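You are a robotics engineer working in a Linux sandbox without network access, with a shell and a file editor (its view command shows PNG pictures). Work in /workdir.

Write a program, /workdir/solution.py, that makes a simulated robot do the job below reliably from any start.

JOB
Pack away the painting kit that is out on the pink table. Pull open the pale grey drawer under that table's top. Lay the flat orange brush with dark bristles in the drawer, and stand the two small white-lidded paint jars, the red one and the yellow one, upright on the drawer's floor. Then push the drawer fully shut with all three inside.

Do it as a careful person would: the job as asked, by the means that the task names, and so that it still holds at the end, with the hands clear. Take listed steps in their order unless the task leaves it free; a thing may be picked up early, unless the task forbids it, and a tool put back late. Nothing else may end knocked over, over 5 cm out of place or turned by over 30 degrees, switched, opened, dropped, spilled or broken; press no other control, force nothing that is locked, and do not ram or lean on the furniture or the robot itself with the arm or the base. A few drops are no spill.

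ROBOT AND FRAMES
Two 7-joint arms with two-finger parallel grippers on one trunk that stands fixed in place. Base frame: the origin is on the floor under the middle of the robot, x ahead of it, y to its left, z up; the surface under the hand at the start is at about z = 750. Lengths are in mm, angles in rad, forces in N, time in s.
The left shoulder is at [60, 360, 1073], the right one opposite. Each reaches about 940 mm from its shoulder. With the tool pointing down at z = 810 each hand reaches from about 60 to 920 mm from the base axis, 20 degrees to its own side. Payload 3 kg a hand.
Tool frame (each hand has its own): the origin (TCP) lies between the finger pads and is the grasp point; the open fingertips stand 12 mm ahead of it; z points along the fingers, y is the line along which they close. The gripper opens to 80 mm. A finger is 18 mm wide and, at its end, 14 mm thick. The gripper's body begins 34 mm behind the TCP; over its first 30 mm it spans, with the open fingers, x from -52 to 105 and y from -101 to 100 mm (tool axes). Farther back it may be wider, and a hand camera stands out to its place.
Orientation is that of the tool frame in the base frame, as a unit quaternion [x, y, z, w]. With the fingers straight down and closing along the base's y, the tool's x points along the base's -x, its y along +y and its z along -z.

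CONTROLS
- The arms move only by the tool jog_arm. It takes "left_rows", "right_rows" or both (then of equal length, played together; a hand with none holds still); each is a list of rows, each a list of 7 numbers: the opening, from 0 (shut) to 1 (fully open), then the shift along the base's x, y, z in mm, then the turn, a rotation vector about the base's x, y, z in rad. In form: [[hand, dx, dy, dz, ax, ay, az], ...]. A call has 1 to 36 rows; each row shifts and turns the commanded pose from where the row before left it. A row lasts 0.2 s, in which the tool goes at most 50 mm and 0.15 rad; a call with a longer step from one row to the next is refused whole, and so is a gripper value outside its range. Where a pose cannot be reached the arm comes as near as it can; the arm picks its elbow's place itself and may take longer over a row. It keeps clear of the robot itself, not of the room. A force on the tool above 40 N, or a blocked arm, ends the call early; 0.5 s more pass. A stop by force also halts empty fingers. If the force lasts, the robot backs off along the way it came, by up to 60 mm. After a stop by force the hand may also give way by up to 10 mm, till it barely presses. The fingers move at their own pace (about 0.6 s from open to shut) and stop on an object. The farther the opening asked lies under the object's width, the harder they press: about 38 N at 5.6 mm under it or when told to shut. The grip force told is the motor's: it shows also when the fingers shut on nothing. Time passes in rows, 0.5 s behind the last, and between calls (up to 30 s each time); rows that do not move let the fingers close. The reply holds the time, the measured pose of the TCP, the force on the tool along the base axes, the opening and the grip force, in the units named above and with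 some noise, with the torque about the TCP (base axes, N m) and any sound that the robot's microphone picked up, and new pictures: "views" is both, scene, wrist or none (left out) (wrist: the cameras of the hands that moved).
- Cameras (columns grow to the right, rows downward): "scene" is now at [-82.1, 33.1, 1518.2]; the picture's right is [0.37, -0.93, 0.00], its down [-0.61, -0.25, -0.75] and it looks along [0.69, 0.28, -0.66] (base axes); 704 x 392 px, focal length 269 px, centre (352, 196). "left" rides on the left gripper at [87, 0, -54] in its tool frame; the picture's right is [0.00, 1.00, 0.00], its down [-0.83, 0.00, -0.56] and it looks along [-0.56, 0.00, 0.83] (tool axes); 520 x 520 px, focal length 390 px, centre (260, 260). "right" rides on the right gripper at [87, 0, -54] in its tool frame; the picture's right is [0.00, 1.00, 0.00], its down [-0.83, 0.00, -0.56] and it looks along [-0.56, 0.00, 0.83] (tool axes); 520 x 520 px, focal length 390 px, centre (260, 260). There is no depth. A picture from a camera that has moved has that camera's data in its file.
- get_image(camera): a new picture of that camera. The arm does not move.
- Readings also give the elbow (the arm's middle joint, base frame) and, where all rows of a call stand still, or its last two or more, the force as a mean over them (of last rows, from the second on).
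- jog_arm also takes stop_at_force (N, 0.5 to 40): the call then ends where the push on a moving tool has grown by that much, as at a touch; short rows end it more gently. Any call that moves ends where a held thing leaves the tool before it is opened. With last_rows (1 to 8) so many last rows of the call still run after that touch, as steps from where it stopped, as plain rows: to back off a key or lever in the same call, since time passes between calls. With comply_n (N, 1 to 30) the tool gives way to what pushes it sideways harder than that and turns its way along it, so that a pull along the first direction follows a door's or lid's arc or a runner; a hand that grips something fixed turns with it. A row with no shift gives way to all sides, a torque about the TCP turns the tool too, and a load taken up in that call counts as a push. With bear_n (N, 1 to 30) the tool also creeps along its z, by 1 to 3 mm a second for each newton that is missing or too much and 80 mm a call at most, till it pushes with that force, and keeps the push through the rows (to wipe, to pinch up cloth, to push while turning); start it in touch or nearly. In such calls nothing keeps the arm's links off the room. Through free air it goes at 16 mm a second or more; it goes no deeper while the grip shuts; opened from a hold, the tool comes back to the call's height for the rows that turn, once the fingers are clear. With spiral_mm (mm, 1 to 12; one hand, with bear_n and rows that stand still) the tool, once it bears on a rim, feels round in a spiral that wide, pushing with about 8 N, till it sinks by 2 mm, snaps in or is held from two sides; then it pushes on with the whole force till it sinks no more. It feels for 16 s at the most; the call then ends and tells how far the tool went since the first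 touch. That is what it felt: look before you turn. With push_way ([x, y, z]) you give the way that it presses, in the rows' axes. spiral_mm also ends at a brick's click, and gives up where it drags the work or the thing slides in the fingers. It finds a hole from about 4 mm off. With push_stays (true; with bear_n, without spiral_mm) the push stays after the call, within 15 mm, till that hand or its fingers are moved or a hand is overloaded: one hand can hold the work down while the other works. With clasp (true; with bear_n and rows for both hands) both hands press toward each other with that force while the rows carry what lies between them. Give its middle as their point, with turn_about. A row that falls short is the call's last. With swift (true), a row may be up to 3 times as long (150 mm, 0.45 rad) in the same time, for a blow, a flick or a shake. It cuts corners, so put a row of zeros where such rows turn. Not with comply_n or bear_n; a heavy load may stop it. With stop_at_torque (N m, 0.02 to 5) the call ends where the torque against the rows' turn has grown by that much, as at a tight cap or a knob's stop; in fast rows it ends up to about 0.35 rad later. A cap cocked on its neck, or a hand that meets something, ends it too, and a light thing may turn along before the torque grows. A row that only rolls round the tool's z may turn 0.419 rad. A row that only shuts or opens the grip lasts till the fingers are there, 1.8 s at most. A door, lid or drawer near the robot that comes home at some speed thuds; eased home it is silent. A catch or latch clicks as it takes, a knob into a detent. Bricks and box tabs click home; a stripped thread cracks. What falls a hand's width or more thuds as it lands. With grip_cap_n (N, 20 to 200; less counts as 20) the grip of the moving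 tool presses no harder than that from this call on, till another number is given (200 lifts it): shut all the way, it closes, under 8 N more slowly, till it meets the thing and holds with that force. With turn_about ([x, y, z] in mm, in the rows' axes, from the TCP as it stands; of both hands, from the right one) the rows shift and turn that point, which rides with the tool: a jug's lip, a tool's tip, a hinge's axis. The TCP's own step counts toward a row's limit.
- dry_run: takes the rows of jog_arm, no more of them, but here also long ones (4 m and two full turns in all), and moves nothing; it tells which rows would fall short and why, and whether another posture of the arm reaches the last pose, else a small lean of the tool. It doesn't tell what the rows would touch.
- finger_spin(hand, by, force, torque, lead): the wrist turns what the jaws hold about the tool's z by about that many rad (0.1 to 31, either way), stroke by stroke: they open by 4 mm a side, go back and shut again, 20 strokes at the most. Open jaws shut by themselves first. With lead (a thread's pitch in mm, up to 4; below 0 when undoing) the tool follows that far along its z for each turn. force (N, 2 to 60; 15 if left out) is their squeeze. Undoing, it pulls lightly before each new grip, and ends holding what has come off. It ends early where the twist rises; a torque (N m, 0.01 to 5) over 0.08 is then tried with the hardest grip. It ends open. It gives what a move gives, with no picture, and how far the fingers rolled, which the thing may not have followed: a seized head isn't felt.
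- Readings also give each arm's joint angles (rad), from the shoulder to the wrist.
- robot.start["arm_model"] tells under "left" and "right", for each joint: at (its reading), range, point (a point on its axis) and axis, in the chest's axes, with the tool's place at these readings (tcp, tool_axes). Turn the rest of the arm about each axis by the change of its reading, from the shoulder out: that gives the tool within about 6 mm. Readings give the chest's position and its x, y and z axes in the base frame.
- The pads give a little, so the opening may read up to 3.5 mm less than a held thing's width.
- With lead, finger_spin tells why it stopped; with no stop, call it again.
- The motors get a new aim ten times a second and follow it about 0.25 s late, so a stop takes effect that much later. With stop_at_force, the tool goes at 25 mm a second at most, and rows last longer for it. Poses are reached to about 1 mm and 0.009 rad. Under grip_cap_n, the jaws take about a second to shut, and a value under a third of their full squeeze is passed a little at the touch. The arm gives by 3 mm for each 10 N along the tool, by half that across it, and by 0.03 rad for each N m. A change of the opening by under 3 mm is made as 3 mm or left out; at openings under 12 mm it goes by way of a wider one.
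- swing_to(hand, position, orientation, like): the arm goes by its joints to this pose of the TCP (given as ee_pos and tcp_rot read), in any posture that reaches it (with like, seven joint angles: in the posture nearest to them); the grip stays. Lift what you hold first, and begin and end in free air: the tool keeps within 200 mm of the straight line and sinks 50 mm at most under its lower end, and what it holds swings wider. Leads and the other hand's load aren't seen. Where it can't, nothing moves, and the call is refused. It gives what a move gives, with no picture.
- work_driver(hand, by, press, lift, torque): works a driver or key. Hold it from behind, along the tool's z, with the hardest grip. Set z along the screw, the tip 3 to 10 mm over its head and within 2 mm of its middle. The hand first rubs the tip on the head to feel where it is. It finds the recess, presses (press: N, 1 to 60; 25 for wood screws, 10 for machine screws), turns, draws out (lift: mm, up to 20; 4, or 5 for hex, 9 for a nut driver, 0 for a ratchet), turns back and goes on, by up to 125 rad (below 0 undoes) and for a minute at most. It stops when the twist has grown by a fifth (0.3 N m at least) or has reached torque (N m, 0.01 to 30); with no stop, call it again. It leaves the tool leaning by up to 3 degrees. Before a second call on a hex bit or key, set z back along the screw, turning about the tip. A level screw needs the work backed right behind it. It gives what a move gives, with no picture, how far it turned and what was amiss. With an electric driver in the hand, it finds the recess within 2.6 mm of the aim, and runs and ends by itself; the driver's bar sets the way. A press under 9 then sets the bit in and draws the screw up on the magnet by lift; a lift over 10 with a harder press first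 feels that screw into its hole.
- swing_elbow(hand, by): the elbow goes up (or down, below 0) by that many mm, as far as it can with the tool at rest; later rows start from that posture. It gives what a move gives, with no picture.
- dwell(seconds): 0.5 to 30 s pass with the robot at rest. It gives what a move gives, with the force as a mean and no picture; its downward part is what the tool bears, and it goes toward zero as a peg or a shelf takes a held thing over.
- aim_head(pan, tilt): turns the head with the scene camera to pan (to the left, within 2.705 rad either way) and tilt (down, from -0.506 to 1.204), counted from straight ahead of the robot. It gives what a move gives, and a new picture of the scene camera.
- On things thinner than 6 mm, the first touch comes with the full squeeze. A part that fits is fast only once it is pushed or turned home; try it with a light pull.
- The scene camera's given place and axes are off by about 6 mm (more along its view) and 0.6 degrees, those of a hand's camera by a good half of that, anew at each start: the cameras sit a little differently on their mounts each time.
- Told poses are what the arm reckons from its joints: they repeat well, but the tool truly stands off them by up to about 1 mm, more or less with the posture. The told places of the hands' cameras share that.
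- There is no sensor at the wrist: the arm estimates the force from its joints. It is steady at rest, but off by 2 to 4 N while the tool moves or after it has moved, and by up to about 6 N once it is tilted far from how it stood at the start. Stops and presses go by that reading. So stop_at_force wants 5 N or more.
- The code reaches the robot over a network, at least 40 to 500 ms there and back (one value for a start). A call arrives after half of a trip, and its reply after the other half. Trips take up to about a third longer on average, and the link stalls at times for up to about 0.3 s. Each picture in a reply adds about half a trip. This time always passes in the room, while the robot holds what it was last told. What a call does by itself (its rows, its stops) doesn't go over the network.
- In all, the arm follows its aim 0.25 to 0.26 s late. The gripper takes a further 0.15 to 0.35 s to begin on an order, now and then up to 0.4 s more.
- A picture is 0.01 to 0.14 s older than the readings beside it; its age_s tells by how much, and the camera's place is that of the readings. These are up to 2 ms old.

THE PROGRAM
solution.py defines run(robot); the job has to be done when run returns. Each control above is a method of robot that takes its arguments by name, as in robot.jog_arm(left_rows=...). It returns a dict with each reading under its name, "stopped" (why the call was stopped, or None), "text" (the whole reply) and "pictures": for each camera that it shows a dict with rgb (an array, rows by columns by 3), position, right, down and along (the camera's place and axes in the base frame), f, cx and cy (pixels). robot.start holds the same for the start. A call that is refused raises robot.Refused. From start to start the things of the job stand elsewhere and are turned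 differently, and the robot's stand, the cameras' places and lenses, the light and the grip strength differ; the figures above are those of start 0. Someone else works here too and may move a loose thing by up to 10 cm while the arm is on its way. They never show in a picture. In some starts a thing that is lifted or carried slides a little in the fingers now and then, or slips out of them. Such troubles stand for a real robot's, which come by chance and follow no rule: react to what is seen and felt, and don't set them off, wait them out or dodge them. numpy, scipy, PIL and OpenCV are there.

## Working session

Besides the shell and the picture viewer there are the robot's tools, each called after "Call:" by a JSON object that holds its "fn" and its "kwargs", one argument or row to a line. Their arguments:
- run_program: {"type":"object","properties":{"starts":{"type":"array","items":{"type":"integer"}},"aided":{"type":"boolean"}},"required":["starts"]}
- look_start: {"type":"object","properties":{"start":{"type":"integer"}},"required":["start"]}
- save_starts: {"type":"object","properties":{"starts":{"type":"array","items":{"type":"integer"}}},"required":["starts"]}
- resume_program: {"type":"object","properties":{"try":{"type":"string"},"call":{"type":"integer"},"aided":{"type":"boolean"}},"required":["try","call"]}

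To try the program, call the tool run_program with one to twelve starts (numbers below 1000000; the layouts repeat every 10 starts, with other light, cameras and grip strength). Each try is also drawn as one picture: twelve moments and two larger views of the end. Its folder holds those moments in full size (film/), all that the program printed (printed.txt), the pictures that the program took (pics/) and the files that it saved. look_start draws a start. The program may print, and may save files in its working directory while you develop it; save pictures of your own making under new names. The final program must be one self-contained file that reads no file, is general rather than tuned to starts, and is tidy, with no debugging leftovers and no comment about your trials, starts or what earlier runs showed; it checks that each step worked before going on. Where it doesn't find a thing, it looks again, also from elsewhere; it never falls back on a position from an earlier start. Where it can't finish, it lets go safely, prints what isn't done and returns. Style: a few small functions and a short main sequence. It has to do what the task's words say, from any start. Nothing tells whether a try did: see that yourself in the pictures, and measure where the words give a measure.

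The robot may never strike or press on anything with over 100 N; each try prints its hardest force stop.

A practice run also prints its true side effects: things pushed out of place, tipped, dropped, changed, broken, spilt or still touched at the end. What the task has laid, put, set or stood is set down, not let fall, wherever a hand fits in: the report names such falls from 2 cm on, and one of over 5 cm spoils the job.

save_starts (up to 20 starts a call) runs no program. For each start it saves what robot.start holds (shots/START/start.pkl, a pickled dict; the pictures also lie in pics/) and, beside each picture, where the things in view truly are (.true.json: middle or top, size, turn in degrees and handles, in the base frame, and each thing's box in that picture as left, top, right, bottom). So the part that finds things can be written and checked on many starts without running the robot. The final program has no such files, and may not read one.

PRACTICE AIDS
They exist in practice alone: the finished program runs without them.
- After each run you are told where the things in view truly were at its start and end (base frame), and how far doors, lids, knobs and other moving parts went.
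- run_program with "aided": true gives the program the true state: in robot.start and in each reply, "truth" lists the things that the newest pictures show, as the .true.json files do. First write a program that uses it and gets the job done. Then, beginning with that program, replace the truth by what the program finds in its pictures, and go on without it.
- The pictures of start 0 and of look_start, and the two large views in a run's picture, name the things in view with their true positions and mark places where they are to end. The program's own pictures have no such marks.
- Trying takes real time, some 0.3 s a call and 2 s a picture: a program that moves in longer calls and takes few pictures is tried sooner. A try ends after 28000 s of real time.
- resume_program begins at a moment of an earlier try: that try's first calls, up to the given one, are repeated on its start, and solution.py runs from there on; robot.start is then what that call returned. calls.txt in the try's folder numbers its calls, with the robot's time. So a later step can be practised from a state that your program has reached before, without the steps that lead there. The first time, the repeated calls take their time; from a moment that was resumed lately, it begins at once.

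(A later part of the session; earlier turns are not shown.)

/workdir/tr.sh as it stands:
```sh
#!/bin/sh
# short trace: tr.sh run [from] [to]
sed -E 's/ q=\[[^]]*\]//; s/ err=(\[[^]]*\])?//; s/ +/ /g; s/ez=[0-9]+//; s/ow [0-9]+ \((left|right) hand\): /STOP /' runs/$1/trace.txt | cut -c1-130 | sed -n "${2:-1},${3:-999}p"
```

```bash
cd /workdir && grep -n 'INJECT' runs/016_start32/trace.txt runs/016_start37/trace.txt; n=$(grep -n INJECT runs/016_start32/trace.txt | head -1 | cut -d: -f1); ./tr.sh 016_start32 $n 400 | head -150
```

```text
runs/016_start32/trace.txt:107: INJECT drop
runs/016_start32/trace.txt:251:  INJECT drop
runs/016_start37/trace.txt:134: INJECT drop
runs/016_start37/trace.txt:308:  INJECT drop
 INJECT drop
 t=121.7 r at=[ 259.3 -253.2 45.1] F=[-1.1, 0.7, 1.5] w=53.9  
 t=122.7 r at=[ 259.1 -253.5 74.2] F=[-0.3, 0.4, 0.1] w=53.9  
 t=124.3 r at=[ 259.3 -253.3 74.7] F=[-0.1, 0.6, 0.8] w=0.0  
 t=125.4 r at=[ 259.6 -253. 45.4] F=[0.1, 1.2, 1.2] w=0.0  
 t=129.2 r at=[ 35.2 -60.7 66.3] F=[0.8, -0.6, 1.2] w=0.0  
!pack the red jar is not in the hand
t=130.1 r at=[ 35.2 -60. 99.6] F=[1.0, -0.9, 1.8] w=0.0  
t=132.3 r at=[ 34.7 -60.2 100.1] F=[0.4, -0.5, 1.1] w=0.0  
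>pack (. red {ora:P([-102.8 -3.2 -87. ] -2.36)})
 >search (. red {ora:P([-102.8 -3.2 -87. ] -2.36)})
 t=134.4 r SWING at=[ -59.6 -130.2 234.7] w=0.0  
 pic 14
 =see_lid (. red ~[ 300.4 -272.1 0. ]) None
 =see (. red) P([ 290.2 -266.1 0. ] 0.33)
 =search (P([ 290.2 -266.1 0. ] 0.33) .)
 =see_room (. R [ 290.2 -266.1 0. ]) [ 175. -245. 0.]
 >stand_up (R red P([ 290.2 -266.1 0. ] 0.33) [ 175. -245. 0.])
 >pick_up (R red P([ 290.2 -266.1 0. ] 0.33) 0.33 [ 0. -0. 0.])
 t=138.1 r SWING at=[ 290.6 -265.9 221.8] w=0.0  
 t=139.4 r at=[ 289.8 -266.1 131.5] F=[0.0, -1.6, 2.3] w=62.3  
 pic 15
 =track (. red P([ 290.2 -266.1 0. ] 0.33)) P([ 287.5 -266.1 0. ] 0.39)
 t=141.2 r at=[ 287.1 -266. 66.3] F=[0.3, -0.8, 2.0] w=62.3  
 pic 16
 =track (. red P([ 287.5 -266.1 0. ] 0.39)) P([ 287.5 -266.1 0. ] 0.39)
 t=144.5 r at=[ 287.8 -266.5 20.9] F=[-0.4, -1.0, 2.3] w=62.3  
 t=146.4 r at=[ 287.8 -266.5 21. ] F=[-0.3, -1.1, 2.2] w=29.9  
 t=147.8 r at=[ 287.8 -266.3 66.8] F=[0.0, 0.5, 1.3] w=29.9  
 >set_down (R red [ 175. -245. 0.] -1.14 [0. 0. 0.])
 t=151.1 r at=[ 174.9 -245.4 64.8] F=[0.1, -1.3, 1.6] w=29.9  
 t=152.8 r at=[ 174.4 -245.5 42.1] F=[-0.6, -0.2, 1.0] w=29.9  
 t=156.4 r at=[ 175.4 -244.3 21.2] F=[-2.0, -0.3, 3.1] w=29.9  STOP the force on the tool changed by as much as 
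 t=157.6 r at=[ 175.4 -244.3 21.2] F=[-1.8, -0.3, 2.8] w=49.1  
 t=159.0 r at=[ 175.5 -244.5 99.6] F=[0.5, -2.1, 0.2] w=49.1  
 >pick_up (R red P([ 175. -245. 0.] 5.14) 2.00 [ 0.4 0.2 -0. ])
 t=164.9 r SWING at=[ 211.4 -324.5 199.2] w=49.1  
 t=166.3 r at=[ 194.7 -288.2 119. ] F=[-0.5, 0.2, 1.6] w=62.0  
 pic 17
 !track the red jar is no longer where it was
 !pick_up the red jar is no longer where it was
 !stand_up the red jar is no longer where it was
!pack the red jar is no longer where it was
t=167.8 r at=[ 194.8 -288.4 119.2] F=[-0.1, 0.7, 1.3] w=62.0  
t=169.3 r at=[ 194.8 -288.1 119.5] F=[-1.3, -0.1, 0.5] w=62.0  
>pack (. red {ora:P([-102.8 -3.2 -87. ] -2.36)})
 >search (. red {ora:P([-102.8 -3.2 -87. ] -2.36)})
 t=174.7 r SWING at=[ -59.6 -129.8 234.8] w=62.0  
 pic 18
 =see_lid (. red ~[ 191.1 -246.8 0. ]) None
 =see (. red) P([ 176.1 -245.3 0. ] -1.05)
 =search (P([ 176.1 -245.3 0. ] -1.05) .)
 =see_room (. R [ 176.1 -245.3 0. ]) [ 85. -175. 0.]
 >stand_up (R red P([ 176.1 -245.3 0. ] -1.05) [ 85. -175. 0.])
 >pick_up (R red P([ 176.1 -245.3 0. ] -1.05) 2.09 [ 0. -0. 0.])
 t=180.6 r SWING at=[ 175.8 -245.4 221.7] w=62.0  
 t=182.0 r at=[ 176.6 -245.3 131.4] F=[-0.8, -0.6, 1.5] w=62.0  
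 pic 19
 =track (. red P([ 176.1 -245.3 0. ] -1.05)) P([ 175.5 -244.1 0. ] -1.18)
 t=183.7 r at=[ 175.1 -244.5 66.2] F=[-0.3, -1.8, 1.2] w=62.0  
 pic 20
 =track (. red P([ 175.5 -244.1 0. ] -1.18)) P([ 173.8 -243.3 0. ] -1.11)
 t=186.8 r at=[ 174.2 -243. 21.4] F=[0.8, -1.4, 2.9] w=62.0  
 t=188.7 r at=[ 174.2 -243. 21.3] F=[0.5, -1.2, 3.0] w=30.1  
 t=190.2 r at=[ 173.6 -243. 66. ] F=[-0.6, 0.3, -1.6] w=30.1  
 >set_down (R red [ 85. -175. 0.] 2.22 [0. 0. 0.])
 t=192.2 r at=[ 85.7 -174.9 65.5] F=[0.9, -0.7, 0.4] w=30.1  
 t=194.0 r at=[ 84.9 -174.7 42. ] F=[-1.9, -0.3, 1.0] w=30.1  
 t=197.8 r at=[ 85. -174.2 21.1] F=[-1.9, -1.3, -0.5] w=30.1  STOP the force on the tool changed by as much as 
 t=199.0 r at=[ 85. -174.2 21.1] F=[-1.8, -1.3, -0.4] w=49.3  
 t=200.4 r at=[ 84.8 -175.3 100.3] F=[-0.7, -1.5, 1.2] w=49.3  
 >pick_up (R red P([ 85. -175. 0.] 5.36) 2.22 [ 0.4 0.3 -0. ])
 t=202.3 r SWING at=[ 138.2 -244.1 200.2] w=49.3  
 t=203.6 r at=[ 113.6 -212.9 117.8] F=[-0.7, 0.2, 0.9] w=62.3  
 pic 21
 =track (. red P([ 85. -175. 0.] 5.36)) P([ 83.2 -173.2 0. ] -0.92)
 t=205.3 r at=[ 95.8 -189.5 60.5] F=[-1.4, -0.5, 1.7] w=62.3  
 pic 22
 =track (. red P([ 83.2 -173.2 0. ] -0.92)) P([ 83.2 -173.2 0. ] -0.92)
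 t=208.7 r at=[ 82.5 -172.9 19.7] F=[-0.5, -1.0, 2.1] w=62.3  
 t=210.6 r at=[ 82.4 -172.9 19.7] F=[-0.5, -1.0, 2.1] w=30.8  
 t=212.0 r at=[ 82.1 -173.2 65.2] F=[-0.7, -0.5, 0.7] w=30.8  
 >set_down (R red [ 85. -175. 0.] None [-0.7 -0.5 0. ])
 t=214.8 r at=[ 85.2 -173.9 67.2] F=[-0.8, 0.1, 3.1] w=30.8  
 t=216.6 r at=[ 85.2 -175.4 40.8] F=[-0.6, 0.1, 2.5] w=30.8  
 t=220.4 r at=[ 85.6 -175.3 17.1] F=[-0.8, -0.5, 2.3] w=30.8  STOP the force on the tool changed by as much as 
 t=221.8 r at=[ 85.5 -175.2 17.1] F=[-0.7, -0.3, 2.2] w=49.9  
 t=223.2 r at=[ 85.2 -175.1 99.8] F=[0.9, -1.7, 2.3] w=49.9  
 t=225.4 r at=[ 84.7 -175.6 99.8] F=[0.0, -0.5, 0.9] w=49.9  
 >search (. red {ora:P([-102.8 -3.2 -87. ] -2.36)})
 t=230.8 r SWING at=[ -60.2 -130. 234.6] w=49.9  
 pic 23
 =see_lid (. red ~[ 82.8 -173.8 0. ]) P([ 80.8 -174.3 0. ] None)
 =see (. red) P([ 80.8 -174.3 0. ] None)
 =search (P([ 80.8 -174.3 0. ] None) .)
 >pick_up (R red P([ 80.8 -174.3 0. ] None) 0.66 [ 0. -0. 0.])
 t=234.4 r SWING at=[ 81. -173.8 221.6] w=49.9  
 t=235.8 r at=[ 80.2 -175.3 131.7] F=[-0.6, -0.1, 0.8] w=61.8  
 pic 24
 =see_lid (. red ~[ 80.8 -174.3 0. ]) P([ 80.8 -173.8 0. ] None)
 =track (. red P([ 80.8 -174.3 0. ] None)) P([ 80.8 -173.8 0. ] None)
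 t=237.5 r at=[ 81.1 -173.6 66. ] F=[1.3, 0.7, 1.7] w=61.8  
 pic 25
 =see_lid (. red ~[ 80.8 -173.8 0. ]) P([ 81.3 -174.3 0. ] None)
 =track (. red P([ 80.8 -173.8 0. ] None)) P([ 81.3 -174.3 0. ] None)
 t=240.6 r at=[ 81. -174.6 22.1] F=[0.6, -1.2, 2.6] w=61.8  
 t=242.5 r at=[ 81. -174.6 22.1] F=[0.6, -1.1, 2.5] w=28.8  
 t=244.0 r at=[ 80.9 -174.8 65.2] F=[0.6, -1.8, 1.4] w=28.8  
 t=246.2 r at=[ 35.1 -59.8 66.4] F=[0.6, -1.5, 1.5] w=28.8  
 >set_down (R red [-152. 36. -87.])
 t=249.2 r at=[-152.2 35.4 65.9] F=[0.6, -2.7, 0.5] w=28.8  
 t=254.4 r at=[-151.4 36.5 -44.5] F=[0.0, -0.4, -0.2] w=28.8  
 t=257.8 r at=[-152. 36. -64.] F=[-0.7, -0.7, 1.6] w=28.8  STOP the force on the tool changed by as much as 
 t=259.2 r at=[-152.3 35.5 -64. ] F=[-0.2, -0.3, 0.4] w=48.0  
 t=261.2 r at=[-152.5 35. 100.4] F=[-0.2, -1.4, -0.1] w=48.0  
=pack P([-152. 36. -87.] None)
 t=262.4 r SWING at=[-139.6 -0.2 130.3] w=48.0  
 pic 26
 =see_lid (. red ~[-152. 36. -87.]) P([-152. 36.5 -87. ] None)
=still_packed (. {ora:P([-102.8 -3.2 -87. ] -2.36) red:P([-152. 36. -87.] None)}) {ora:P([-102.9 -3.1 -87. ] -2.36) red:P([-152. 3
>pack (. yel {ora:P([-102.9 -3.1 -87. ] -2.36) red:P([-152. 36.5 -87. ] None)})
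 >search (. yel {ora:P([-102.9 -3.1 -87. ] -2.36) red:P([-152. 36.5 -87. ] None)})
 t=264.8 r SWING at=[ -60. -130.3 234.7] w=48.0  
 pic 27
 =see_lid (. yel ~[ 239.8 -102.2 0. ]) P([ 238.3 -104.2 0. ] None)
 =see (. yel) P([ 238.3 -104.2 0. ] None)
 =search (P([ 238.3 -104.2 0. ] None) .)
 >pick_up (R yel P([ 238.3 -104.2 0. ] None) 0.59 [ 0. -0. 0.])
 t=268.4 r SWING at=[ 238.1 -104.4 221.3] w=48.0  
 t=269.8 r at=[ 238.6 -104.2 132. ] F=[0.7, -1.0, 2.8] w=66.0  
 pic 28
 =see_lid (. yel ~[ 238.3 -104.2 0. ]) P([ 237.8 -103.2 0. ] None)
 =track (. yel P([ 238.3 -104.2 0. ] None)) P([ 237.8 -103.2 0. ] None)
 t=271.5 r at=[ 237.9 -102.8 66.7] F=[-1.1, -1.8, 2.2] w=66.0  
 pic 29
 =see_lid (. yel ~[ 237.8 -103.2 0. ]) P([ 238.3 -103.2 0. ] None)
 =track (. yel P([ 237.8 -103.2 0. ] None)) P([ 238.3 -103.2 0. ] None)
 t=274.6 r at=[ 238. -103.3 21.5] F=[-0.5, -1.4, 3.3] w=66.0  
 t=276.7 r at=[ 237.9 -103.4 21.1] F=[-0.3, -1.3, 3.3] w=34.1  
 t=278.1 r at=[ 237.9 -103.5 66.5] F=[0.6, 0.1, 0.5] w=34.1  
 t=281.2 r at=[ 35. -59.7 66.4] F=[0.4, -1.8, 0.7] w=34.1  
 >set_down (R yel [-74. -36. -87.])
 t=283.2 r at=[-74. -36.1 65.5] F=[-0.2, -2.0, 1.4] w=34.1  
 t=284.6 r at=[-74.8 -36.4 -4.6] F=[-0.3, 1.6, 1.7] w=34.1  
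 INJECT drop
 t=286.0 r at=[-74.9 -36.3 -5. ] F=[-0.3, 1.5, 2.0] w=59.0  
 t=287.1 r at=[-74. -36.4 25.3] F=[1.2, 0.4, 1.1] w=59.0  
 t=289.0 r at=[-74.2 -36.2 25.1] F=[1.2, 0.5, 1.2] w=0.0  
 t=290.1 r at=[-74.4 -36.6 -4.9] F=[0.2, -0.2, 1.1] w=0.0  
 t=292.6 r at=[-73.4 -35.8 -45.1] F=[-0.2, 0.2, 1.9] w=0.0  
```

View /workdir/runs/016_start32/film.png

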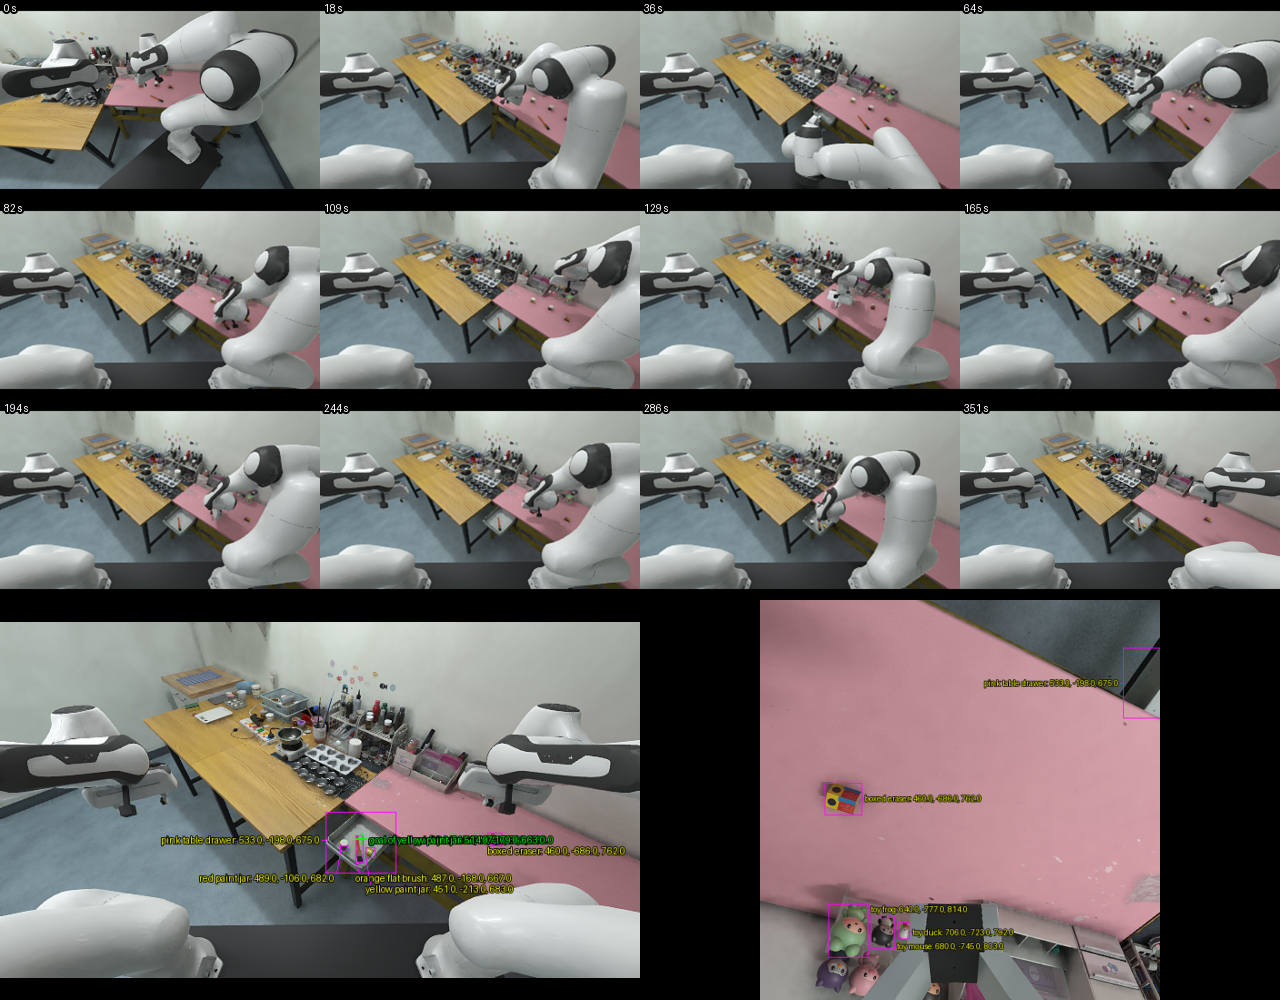

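```bash
cd /workdir && ./tr.sh 016_start32 257 275; echo; ./tr.sh 016_start37 134 400 | grep -v '=see_lid\|pic ' | cut -c1-110 | head -220
```

```text
 !set_down the yellow jar is not in the hand
!pack the yellow jar is not in the hand
t=294.4 r at=[-74.3 -35.8 100.3] F=[0.4, -0.3, 0.7] w=0.0  
>pack (. yel {ora:P([-102.9 -3.1 -87. ] -2.36) red:P([-152. 36.5 -87. ] None)})
 >search (. yel {ora:P([-102.9 -3.1 -87. ] -2.36) red:P([-152. 36.5 -87. ] None)})
 t=296.4 r SWING at=[ -59.8 -130.2 235. ] w=0.0  
 pic 30
 =see_lid (. yel ~[ 259.4 -421.6 0. ]) None
 =see (. yel) None
 t=299.3 r SWING at=[ -59.9 -129.9 235. ] w=0.0  
 pic 31
 =see_lid (. yel ~[ 257.5 -425.6 0. ]) None
 =see (. yel) None
 t=303.0 r SWING at=[ -60.3 -129.8 235. ] w=0.0  
 pic 32
 =see (. yel) None
 t=305.8 r SWING at=[-140.4 0.1 129.8] w=0.0  
 pic 33
 =see_lid (. yel ~[-86.6 -72.3 -87. ]) None

 INJECT drop
 t=130.0 r at=[ 144.8 -225.8 54. ] F=[1.0, 1.3, 1.7] w=54.5  
 t=130.7 r at=[ 145. -225.9 83.5] F=[1.6, 1.6, 2.4] w=54.5  
 t=132.1 r at=[ 144.8 -225.7 84.5] F=[1.4, 1.1, 2.4] w=0.0  
 t=133.0 r at=[ 145.2 -226.8 53.9] F=[1.1, 1.0, 2.5] w=0.0  
 t=135.7 r at=[ 34.2 -59.3 65.9] F=[1.8, 0.3, 0.9] w=0.0  
!pack the red jar is not in the hand
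t=136.5 r at=[ 34.6 -59. 99.7] F=[1.2, 0.5, 1.0] w=0.0  
t=137.8 r at=[ 33.7 -58.7 100. ] F=[0.5, 0.8, 0.5] w=0.0  
>pack (. red {ora:P([-98.6 1.6 -87. ] 0.78)})
 >search (. red {ora:P([-98.6 1.6 -87. ] 0.78)})
 t=139.7 r SWING at=[ -60.1 -129.9 235. ] w=0.0  
 =see (. red) None
 t=141.6 r SWING at=[ -60.3 -129.6 235.4] w=0.0  
 =see (. red) P([ 112.5 -223.9 0. ] 3.08)
 =search (P([ 112.5 -223.9 0. ] 3.08) .)
 =see_room (. R [ 112.5 -223.9 0. ]) [ 90. -360. 0.]
 >stand_up (R red P([ 112.5 -223.9 0. ] 3.08) [ 90. -360. 0.])
 >pick_up (R red P([ 112.5 -223.9 0. ] 3.08) -0.07 [ 0. -0. 0.])
 t=144.4 r SWING at=[ 112.4 -224.3 221.8] w=0.0  
 t=146.1 r at=[ 112.3 -224. 131.9] F=[2.1, -0.4, 0.9] w=62.1  
 =track (. red P([ 112.5 -223.9 0. ] 3.08)) P([ 107.8 -226.8 0. ] 2.88)
 t=147.2 r at=[ 107.7 -226.3 65.8] F=[1.0, 1.9, 1.2] w=62.1  
 =track (. red P([ 107.8 -226.8 0. ] 2.88)) P([ 110. -220.2 0. ] -3.08)
 t=149.6 r at=[ 109.7 -220.7 21.8] F=[0.4, 1.0, 1.0] w=62.1  
 t=151.5 r at=[ 109.7 -220.7 21.8] F=[0.3, 1.1, 1.0] w=30.8  
 t=153.0 r at=[ 109.6 -220.8 66.2] F=[0.8, 1.5, 0.2] w=9.9  STOP the held thing left the tool; the commanded 
 !pick_up stopped in rSTOP the held thing left the tool; the commanded pose is now the measured one
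 !stand_up stopped in rSTOP the held thing left the tool; the commanded pose is now the measured one
!pack stopped in rSTOP the held thing left the tool; the commanded pose is now the measured one
t=153.7 r at=[ 109.7 -220.8 66.1] F=[0.8, 1.4, 0.1] w=0.0  
t=154.5 r at=[ 109.7 -220.8 66.1] F=[0.7, 1.4, 0.1] w=0.0  
t=157.7 r at=[ 109.9 -219.5 48.9] F=[0.6, 0.9, 2.7] w=0.0  STOP the force on the tool changed by as much as 
t=159.2 r at=[ 110.2 -220.3 48.8] F=[0.5, 0.2, 3.3] w=0.0  STOP the force on the tool changed by as much as 
t=160.2 r at=[ 109.9 -220.7 98.3] F=[1.5, -0.1, 0.7] w=0.0  
>pack (. red {ora:P([-98.6 1.6 -87. ] 0.78)})
 >search (. red {ora:P([-98.6 1.6 -87. ] 0.78)})
 t=162.3 r SWING at=[ -60. -130.5 235.3] w=0.0  
 =see (. red) P([ 136.8 -216.3 0. ] -2.75)
 =search (P([ 136.8 -216.3 0. ] -2.75) .)
 =see_room (. R [ 136.8 -216.3 0. ]) [ 100. -110. 0.]
 >stand_up (R red P([ 136.8 -216.3 0. ] -2.75) [ 100. -110. 0.])
 >pick_up (R red P([ 136.8 -216.3 0. ] -2.75) 0.39 [ 0. -0. 0.])
 t=164.7 r SWING at=[ 136.9 -215.9 221.8] w=0.0  
 t=165.8 r at=[ 136.2 -216.9 131.2] F=[1.5, 0.6, 1.3] w=62.3  
 =track (. red P([ 136.8 -216.3 0. ] -2.75)) P([ 135.1 -221.6 0. ] -3.01)
 t=167.1 r at=[ 135.8 -221.4 67.1] F=[1.2, 0.9, 0.3] w=62.3  
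 =track (. red P([ 135.1 -221.6 0. ] -3.01)) P([ 135.1 -221.6 0. ] -3.01)
 t=169.5 r at=[ 134.8 -221.2 20.8] F=[0.2, 1.7, 0.6] w=62.3  
 t=171.4 r at=[ 134.9 -221.6 20.8] F=[0.6, 1.7, 0.1] w=30.4  
 t=172.5 r at=[ 134.5 -221.8 66.2] F=[1.8, 0.4, -1.3] w=30.4  
 >set_down (R red [ 100. -110. 0.] 2.14 [0. 0. 0.])
 t=176.1 r at=[ 100.6 -109.1 66.4] F=[1.4, 0.3, -0.3] w=30.1  
 t=177.6 r at=[ 98.5 -110.6 41.7] F=[0.8, 1.6, -0.4] w=30.1  
 t=181.3 r at=[ 100.7 -108.3 20.4] F=[0.2, 0.9, 0.7] w=30.1  STOP the force on the tool changed by as much as 
 t=182.5 r at=[ 100.9 -109.1 20.4] F=[0.2, 1.1, 1.3] w=49.2  
 t=183.6 r at=[ 100. -109.2 98.8] F=[1.0, 0.7, -0.6] w=49.2  
 >pick_up (R red P([ 100. -110. 0.] 5.28) 2.14 [ 0.4 0.2 -0. ])
 t=185.4 r SWING at=[ 146.4 -183.4 200.2] w=49.2  
 t=186.5 r at=[ 125.7 -150.5 118.3] F=[0.6, 1.4, 1.4] w=62.1  
 =track (. red P([ 100. -110. 0.] 5.28)) P([ 104.1 -106.5 0. ] -1.18)
 t=187.6 r at=[ 115.4 -123.5 59.5] F=[0.8, 1.3, 0.2] w=62.1  
 =track (. red P([ 104.1 -106.5 0. ] -1.18)) P([ 104.1 -106.5 0. ] -1.18)
 t=190.1 r at=[ 102.5 -106.8 20. ] F=[0.9, 1.6, -0.5] w=62.1  
 t=191.4 r at=[ 102.5 -106.9 20. ] F=[1.1, 1.8, -0.5] w=30.6  
 t=192.6 r at=[ 103.3 -106.6 65.7] F=[2.1, 2.0, -1.4] w=30.6  
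 >set_down (R red [ 100. -110. 0.] None [-0.8 -0.3 0. ])
 t=195.3 r at=[ 100.2 -109.6 66.4] F=[2.4, 1.3, 0.1] w=30.6  
 t=196.8 r at=[ 100. -110. 40.9] F=[1.3, 0.7, 0.7] w=30.6  
 t=200.3 r at=[ 100.7 -109.8 19.5] F=[2.1, 0.0, 0.5] w=30.6  STOP the force on the tool changed by as much as 
 t=201.5 r at=[ 99.7 -109.6 19.4] F=[2.0, 0.2, 0.7] w=49.7  
 t=202.6 r at=[ 99.3 -110.1 99.5] F=[1.8, 1.4, -1.0] w=49.7  
 t=204.7 r at=[ 100.1 -109.9 100.2] F=[1.2, 0.8, 0.4] w=49.7  
 >search (. red {ora:P([-98.6 1.6 -87. ] 0.78)})
 t=208.9 r SWING at=[ -60. -130.4 235.2] w=49.7  
 =see (. red) P([ 96.9 -107.6 0. ] None)
 =search (P([ 96.9 -107.6 0. ] None) .)
 >pick_up (R red P([ 96.9 -107.6 0. ] None) 0.57 [ 0. -0. 0.])
 t=211.3 r SWING at=[ 96.4 -108.6 221. ] w=49.7  
 t=212.4 r at=[ 97.8 -107.3 133. ] F=[0.1, 0.6, 0.7] w=61.6  
 =track (. red P([ 96.9 -107.6 0. ] None)) P([ 99.4 -107.6 0. ] None)
 t=213.6 r at=[ 98.8 -107.5 65.5] F=[1.6, 1.5, -0.5] w=61.6  
 =track (. red P([ 99.4 -107.6 0. ] None)) P([ 99.4 -108.6 0. ] None)
 t=216.0 r at=[ 99.3 -108.6 21.7] F=[0.7, 0.7, 0.5] w=61.6  
 t=217.7 r at=[ 99.4 -108.6 21.9] F=[0.7, 0.6, 0.7] w=29.7  
 t=218.8 r at=[ 99.8 -108.6 66. ] F=[0.5, 1.0, -0.8] w=29.7  
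 t=220.3 r at=[ 35.5 -59.7 66. ] F=[1.6, 1.5, 0.0] w=29.7  
 >set_down (R red [-152. 36. -87.])
 t=223.1 r at=[-151.9 36.4 66.7] F=[2.0, 0.4, 0.3] w=29.7  
 t=228.1 r at=[-152.5 35.6 -45.4] F=[1.3, 0.7, 0.6] w=29.7  
 t=231.3 r at=[-152. 36.2 -64.1] F=[1.0, 0.3, 1.6] w=29.7  STOP the force on the tool changed by as much as 
 t=232.5 r at=[-152. 36.2 -64.1] F=[1.0, 0.2, 1.5] w=48.8  
 t=234.0 r at=[-152.9 35.8 99.5] F=[0.7, 0.7, -0.1] w=48.8  
=pack P([-152. 36. -87.] None)
 t=235.0 r SWING at=[-139.6 -0.3 130.9] w=48.8  
=still_packed (. {ora:P([-98.6 1.6 -87. ] 0.78) red:P([-152. 36. -87.] None)}) {ora:P([-98.4 1.4 -87. ] 0.78) 
>pack (. yel {ora:P([-98.4 1.4 -87. ] 0.78) red:P([-152. 37. -87.] None)})
 >search (. yel {ora:P([-98.4 1.4 -87. ] 0.78) red:P([-152. 37. -87.] None)})
 t=236.5 r SWING at=[ -59.8 -130.2 235.3] w=48.8  
 =see (. yel) P([ 236.3 -103.7 0. ] None)
 =search (P([ 236.3 -103.7 0. ] None) .)
 t=240.9 r at=[-169.8 -633.6 279.8] F=[2.0, 1.4, 0.6] w=48.8  
 frame [572.3 134.3 750. ] -0.22 cam [ 5.8 -2.8 -3.9] [-1.3 -2.8 0. ]
 t=243.9 l SWING at=[ 0.3 0.6 90. ] w=80.0  
 t=246.4 l at=[ 0.4 0.6 90.1] F=[1.6, -0.7, 2.8] w=0.0  
 =see_room (. L [ 236.3 -103.7 0. ]) [ 120. -130. 0.]
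 >pick_up (L yel P([ 236.3 -103.7 0. ] None) -3.55 [-0.1 -0.3 0. ])
 t=251.9 l SWING at=[182.2 -79.6 210.9] w=0.0  
 t=253.2 l at=[206.3 -91. 123.9] F=[0.8, -3.9, 2.3] w=66.5  
 =track (. yel P([ 236.3 -103.7 0. ] None)) P([ 238.8 -104.2 0. ] None)
 t=254.4 l at=[227.2 -99.2 63. ] F=[0.1, -2.1, 0.9] w=66.5  
 =track (. yel P([ 238.8 -104.2 0. ] None)) P([ 238.8 -103.7 0. ] None)
 t=256.9 l at=[ 237.9 -103.7 20. ] F=[0.4, -2.4, 1.7] w=66.5  
 t=258.5 l at=[ 237.9 -103.3 19.7] F=[0.8, -2.7, 1.6] w=33.6  
 t=259.8 l at=[ 238.6 -103.9 66.2] F=[1.8, -2.3, 0.1] w=33.6  
 >set_down (L yel [ 120. -130. 0.])
 t=261.8 l at=[ 119.2 -129.5 65.8] F=[0.6, 0.3, 1.3] w=33.6  
 t=263.3 l at=[ 119.9 -130.8 42.4] F=[0.4, -2.5, 1.2] w=33.6  
 t=266.8 l at=[ 120.5 -129.9 19.8] F=[0.8, 0.3, 2.0] w=33.6  STOP the force on the tool changed by as much as 
 t=268.0 l at=[ 120.4 -129.8 19.7] F=[0.5, 0.3, 1.8] w=52.7  
 t=269.1 l at=[ 119.7 -129.2 99.9] F=[0.5, -2.4, 1.0] w=52.7  
 t=270.2 l at=[ 119.6 -128.7 99.8] F=[1.0, -0.6, 0.3] w=52.7  
 >search (. yel {ora:P([-98.4 1.4 -87. ] 0.78) red:P([-152. 37. -87.] None)})
 t=276.5 l SWING at=[ -60.2 -130.1 235.3] w=52.7  
 =see (. yel) P([ 119.9 -129. 0. ] None)
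 =search (P([ 119.9 -129. 0. ] None) .)
 >pick_up (L yel P([ 119.9 -129. 0. ] None) -0.51 [-0. -0. 0.])
 t=278.9 l SWING at=[ 120.4 -128.9 221.8] w=52.7  
 t=280.0 l at=[ 119.8 -129.2 131.4] F=[2.0, -0.5, -0.2] w=65.5  
 =track (. yel P([ 119.9 -129. 0. ] None)) P([ 120.4 -129. 0. ] None)
 t=281.0 l at=[ 119.7 -128.8 66.7] F=[2.1, 0.5, 1.9] w=65.5  
 =track (. yel P([ 120.4 -129. 0. ] None)) P([ 120.9 -129.5 0. ] None)
 t=283.5 l at=[ 121.1 -129.3 20.9] F=[2.0, -0.4, 1.3] w=65.5  
 t=285.3 l at=[ 121. -129.5 20.9] F=[2.1, -0.3, 1.1] w=34.0  
 t=286.4 l at=[ 120.8 -129.2 67.1] F=[0.8, -1.7, -0.5] w=34.5  
 t=289.2 l at=[35.6 59.7 65.9] F=[1.9, -3.8, 0.2] w=33.4  
 >set_down (L yel [-74. -36. -87.])
 t=291.3 l at=[-73.4 -35.6 64.8] F=[2.0, -0.6, -0.6] w=33.4  
 t=292.4 l at=[-73.2 -36.1 -4.3] F=[3.0, -1.6, 0.7] w=33.4  
 INJECT drop
 t=293.6 l at=[-73.7 -36.1 -4.4] F=[2.7, -1.2, 1.5] w=58.2  
 t=294.3 l at=[-74. -35.9 25.2] F=[0.3, 0.2, 0.5] w=58.2  
 t=296.0 l at=[-73.7 -36.1 25.7] F=[0.2, -0.1, 1.4] w=0.0  
 t=296.9 l at=[-73.8 -35.9 -4.5] F=[2.4, -0.6, -0.4] w=0.0  
 t=299.0 l at=[-73.6 -36.5 -33.8] F=[1.7, 1.9, 1.6] w=0.0  STOP the force on the tool changed by as much as w 
 !set_down stopped in rSTOP the force on the tool changed by as much as was asked; the commanded pose now lies
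!pack stopped in rSTOP the force on the tool changed by as much as was asked; the commanded pose now lies on t
t=300.4 l at=[-73.9 -36.1 99.6] F=[1.9, -0.2, 0.9] w=0.0  
>pack (. yel {ora:P([-98.4 1.4 -87. ] 0.78) red:P([-152. 37. -87.] None)})
 >search (. yel {ora:P([-98.4 1.4 -87. ] 0.78) red:P([-152. 37. -87.] None)})
 t=302.1 l SWING at=[ -59.4 -130.1 235.7] w=0.0  
 =see (. yel) None
 t=304.6 l SWING at=[ -60.2 -130.4 235. ] w=0.0  
 =see (. yel) None
 t=307.8 l SWING at=[ -59.6 -130.6 234.9] w=0.0  
 =see (. yel) None
 t=310.1 l SWING at=[-140.1 -0.1 130.1] w=0.0  
 =see (. yel) None
 =search (P([-76. -53. -87.] None) .)
 >pick_up (L yel P([-76. -53. -87.] None) 0 [0. 0. 0.])
 t=311.6 l SWING at=[-75.8 -53.3 134.3] w=0.0  
 t=312.7 l at=[-75.9 -52.2 44.9] F=[1.6, 1.7, 1.9] w=55.7  
 =track (. yel P([-76. -53. -87.] None)) P([-76. -53.5 -87. ] None)
 t=313.8 l at=[-76.6 -53.7 -20.2] F=[0.6, 1.1, 2.6] w=55.7  
 =track (. yel P([-76. -53.5 -87. ] None)) P([-76. -53. -87.] None)
 t=314.9 l at=[-76.5 -54. -20.3] F=[2.6, 1.3, 2.6] w=55.7  STOP the force on the tool changed by as much as w 
 !pick_up stopped in rSTOP the force on the tool changed by as much as was asked; the commanded pose now lies 
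!pack stopped in rSTOP the force on the tool changed by as much as was asked; the commanded pose now lies on t
t=316.2 l at=[-76.5 -53.6 99.4] F=[0.5, -0.7, 0.3] w=55.7  
>pack (. yel {ora:P([-98.4 1.4 -87. ] 0.78) red:P([-152. 37. -87.] None)})
 >search (. yel {ora:P([-98.4 1.4 -87. ] 0.78) red:P([-152. 37. -87.] None)})
 t=317.9 l SWING at=[ -60.3 -130.5 235.2] w=55.7  
 =see (. yel) None
 t=320.3 l SWING at=[ -60. -130.3 234.7] w=55.7  
 =see (. yel) None
 t=323.6 l SWING at=[ -60.1 -129.6 235. ] w=55.7  
 =see (. yel) None
 t=325.9 l SWING at=[-140. -0.2 130.5] w=55.7  
 =see (. yel) None
 =search (P([-76. -53. -87.] None) .)
 >pick_up (L yel P([-76. -53. -87.] None) 0 [0. 0. 0.])
 t=327.3 l SWING at=[-75.8 -53.3 134.5] w=55.7  
 t=328.5 l at=[-76.3 -52.6 44.6] F=[1.1, -0.1, 2.6] w=55.7  
 =track (. yel P([-76. -53. -87.] None)) P([-75. -54. -87.] None)
 t=329.5 l at=[-75. -54.1 -20.3] F=[-0.5, 1.1, 4.7] w=55.7  
 =track (. yel P([-75. -54. -87.] None)) P([-76. -53. -87.] None)
 t=330.6 l at=[-74.6 -54. -20.5] F=[3.0, 2.9, 2.8] w=55.4  STOP the force on the tool changed by as much as w 
 !pick_up stopped in rSTOP the force on the tool changed by as much as was asked; the commanded pose now lies 
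!pack stopped in rSTOP the force on the tool changed by as much as was asked; the commanded pose now lies on t
t=332.0 l at=[-75.7 -53.7 99.4] F=[0.2, 0.2, 0.2] w=55.7  
>pack (. yel {ora:P([-98.4 1.4 -87. ] 0.78) red:P([-152. 37. -87.] None)})
 >search (. yel {ora:P([-98.4 1.4 -87. ] 0.78) red:P([-152. 37. -87.] None)})
 t=333.6 l SWING at=[ -59.3 -129.7 235.7] w=55.7  
 =see (. yel) None
 t=336.0 l SWING at=[ -59.8 -129.8 234.8] w=55.7  
 =see (. yel) None
 t=339.2 l SWING at=[ -60.2 -129.8 234.9] w=55.7  
 =see (. yel) None
 t=341.5 l SWING at=[-139.8 -0.1 129.6] w=55.7  
 =see (. yel) None
 =search (P([-75. -54. -87.] None) .)
 >pick_up (L yel P([-75. -54. -87.] None) 0 [0. 0. 0.])
 t=343.0 l SWING at=[-74.9 -54.2 134. ] w=55.7  
```

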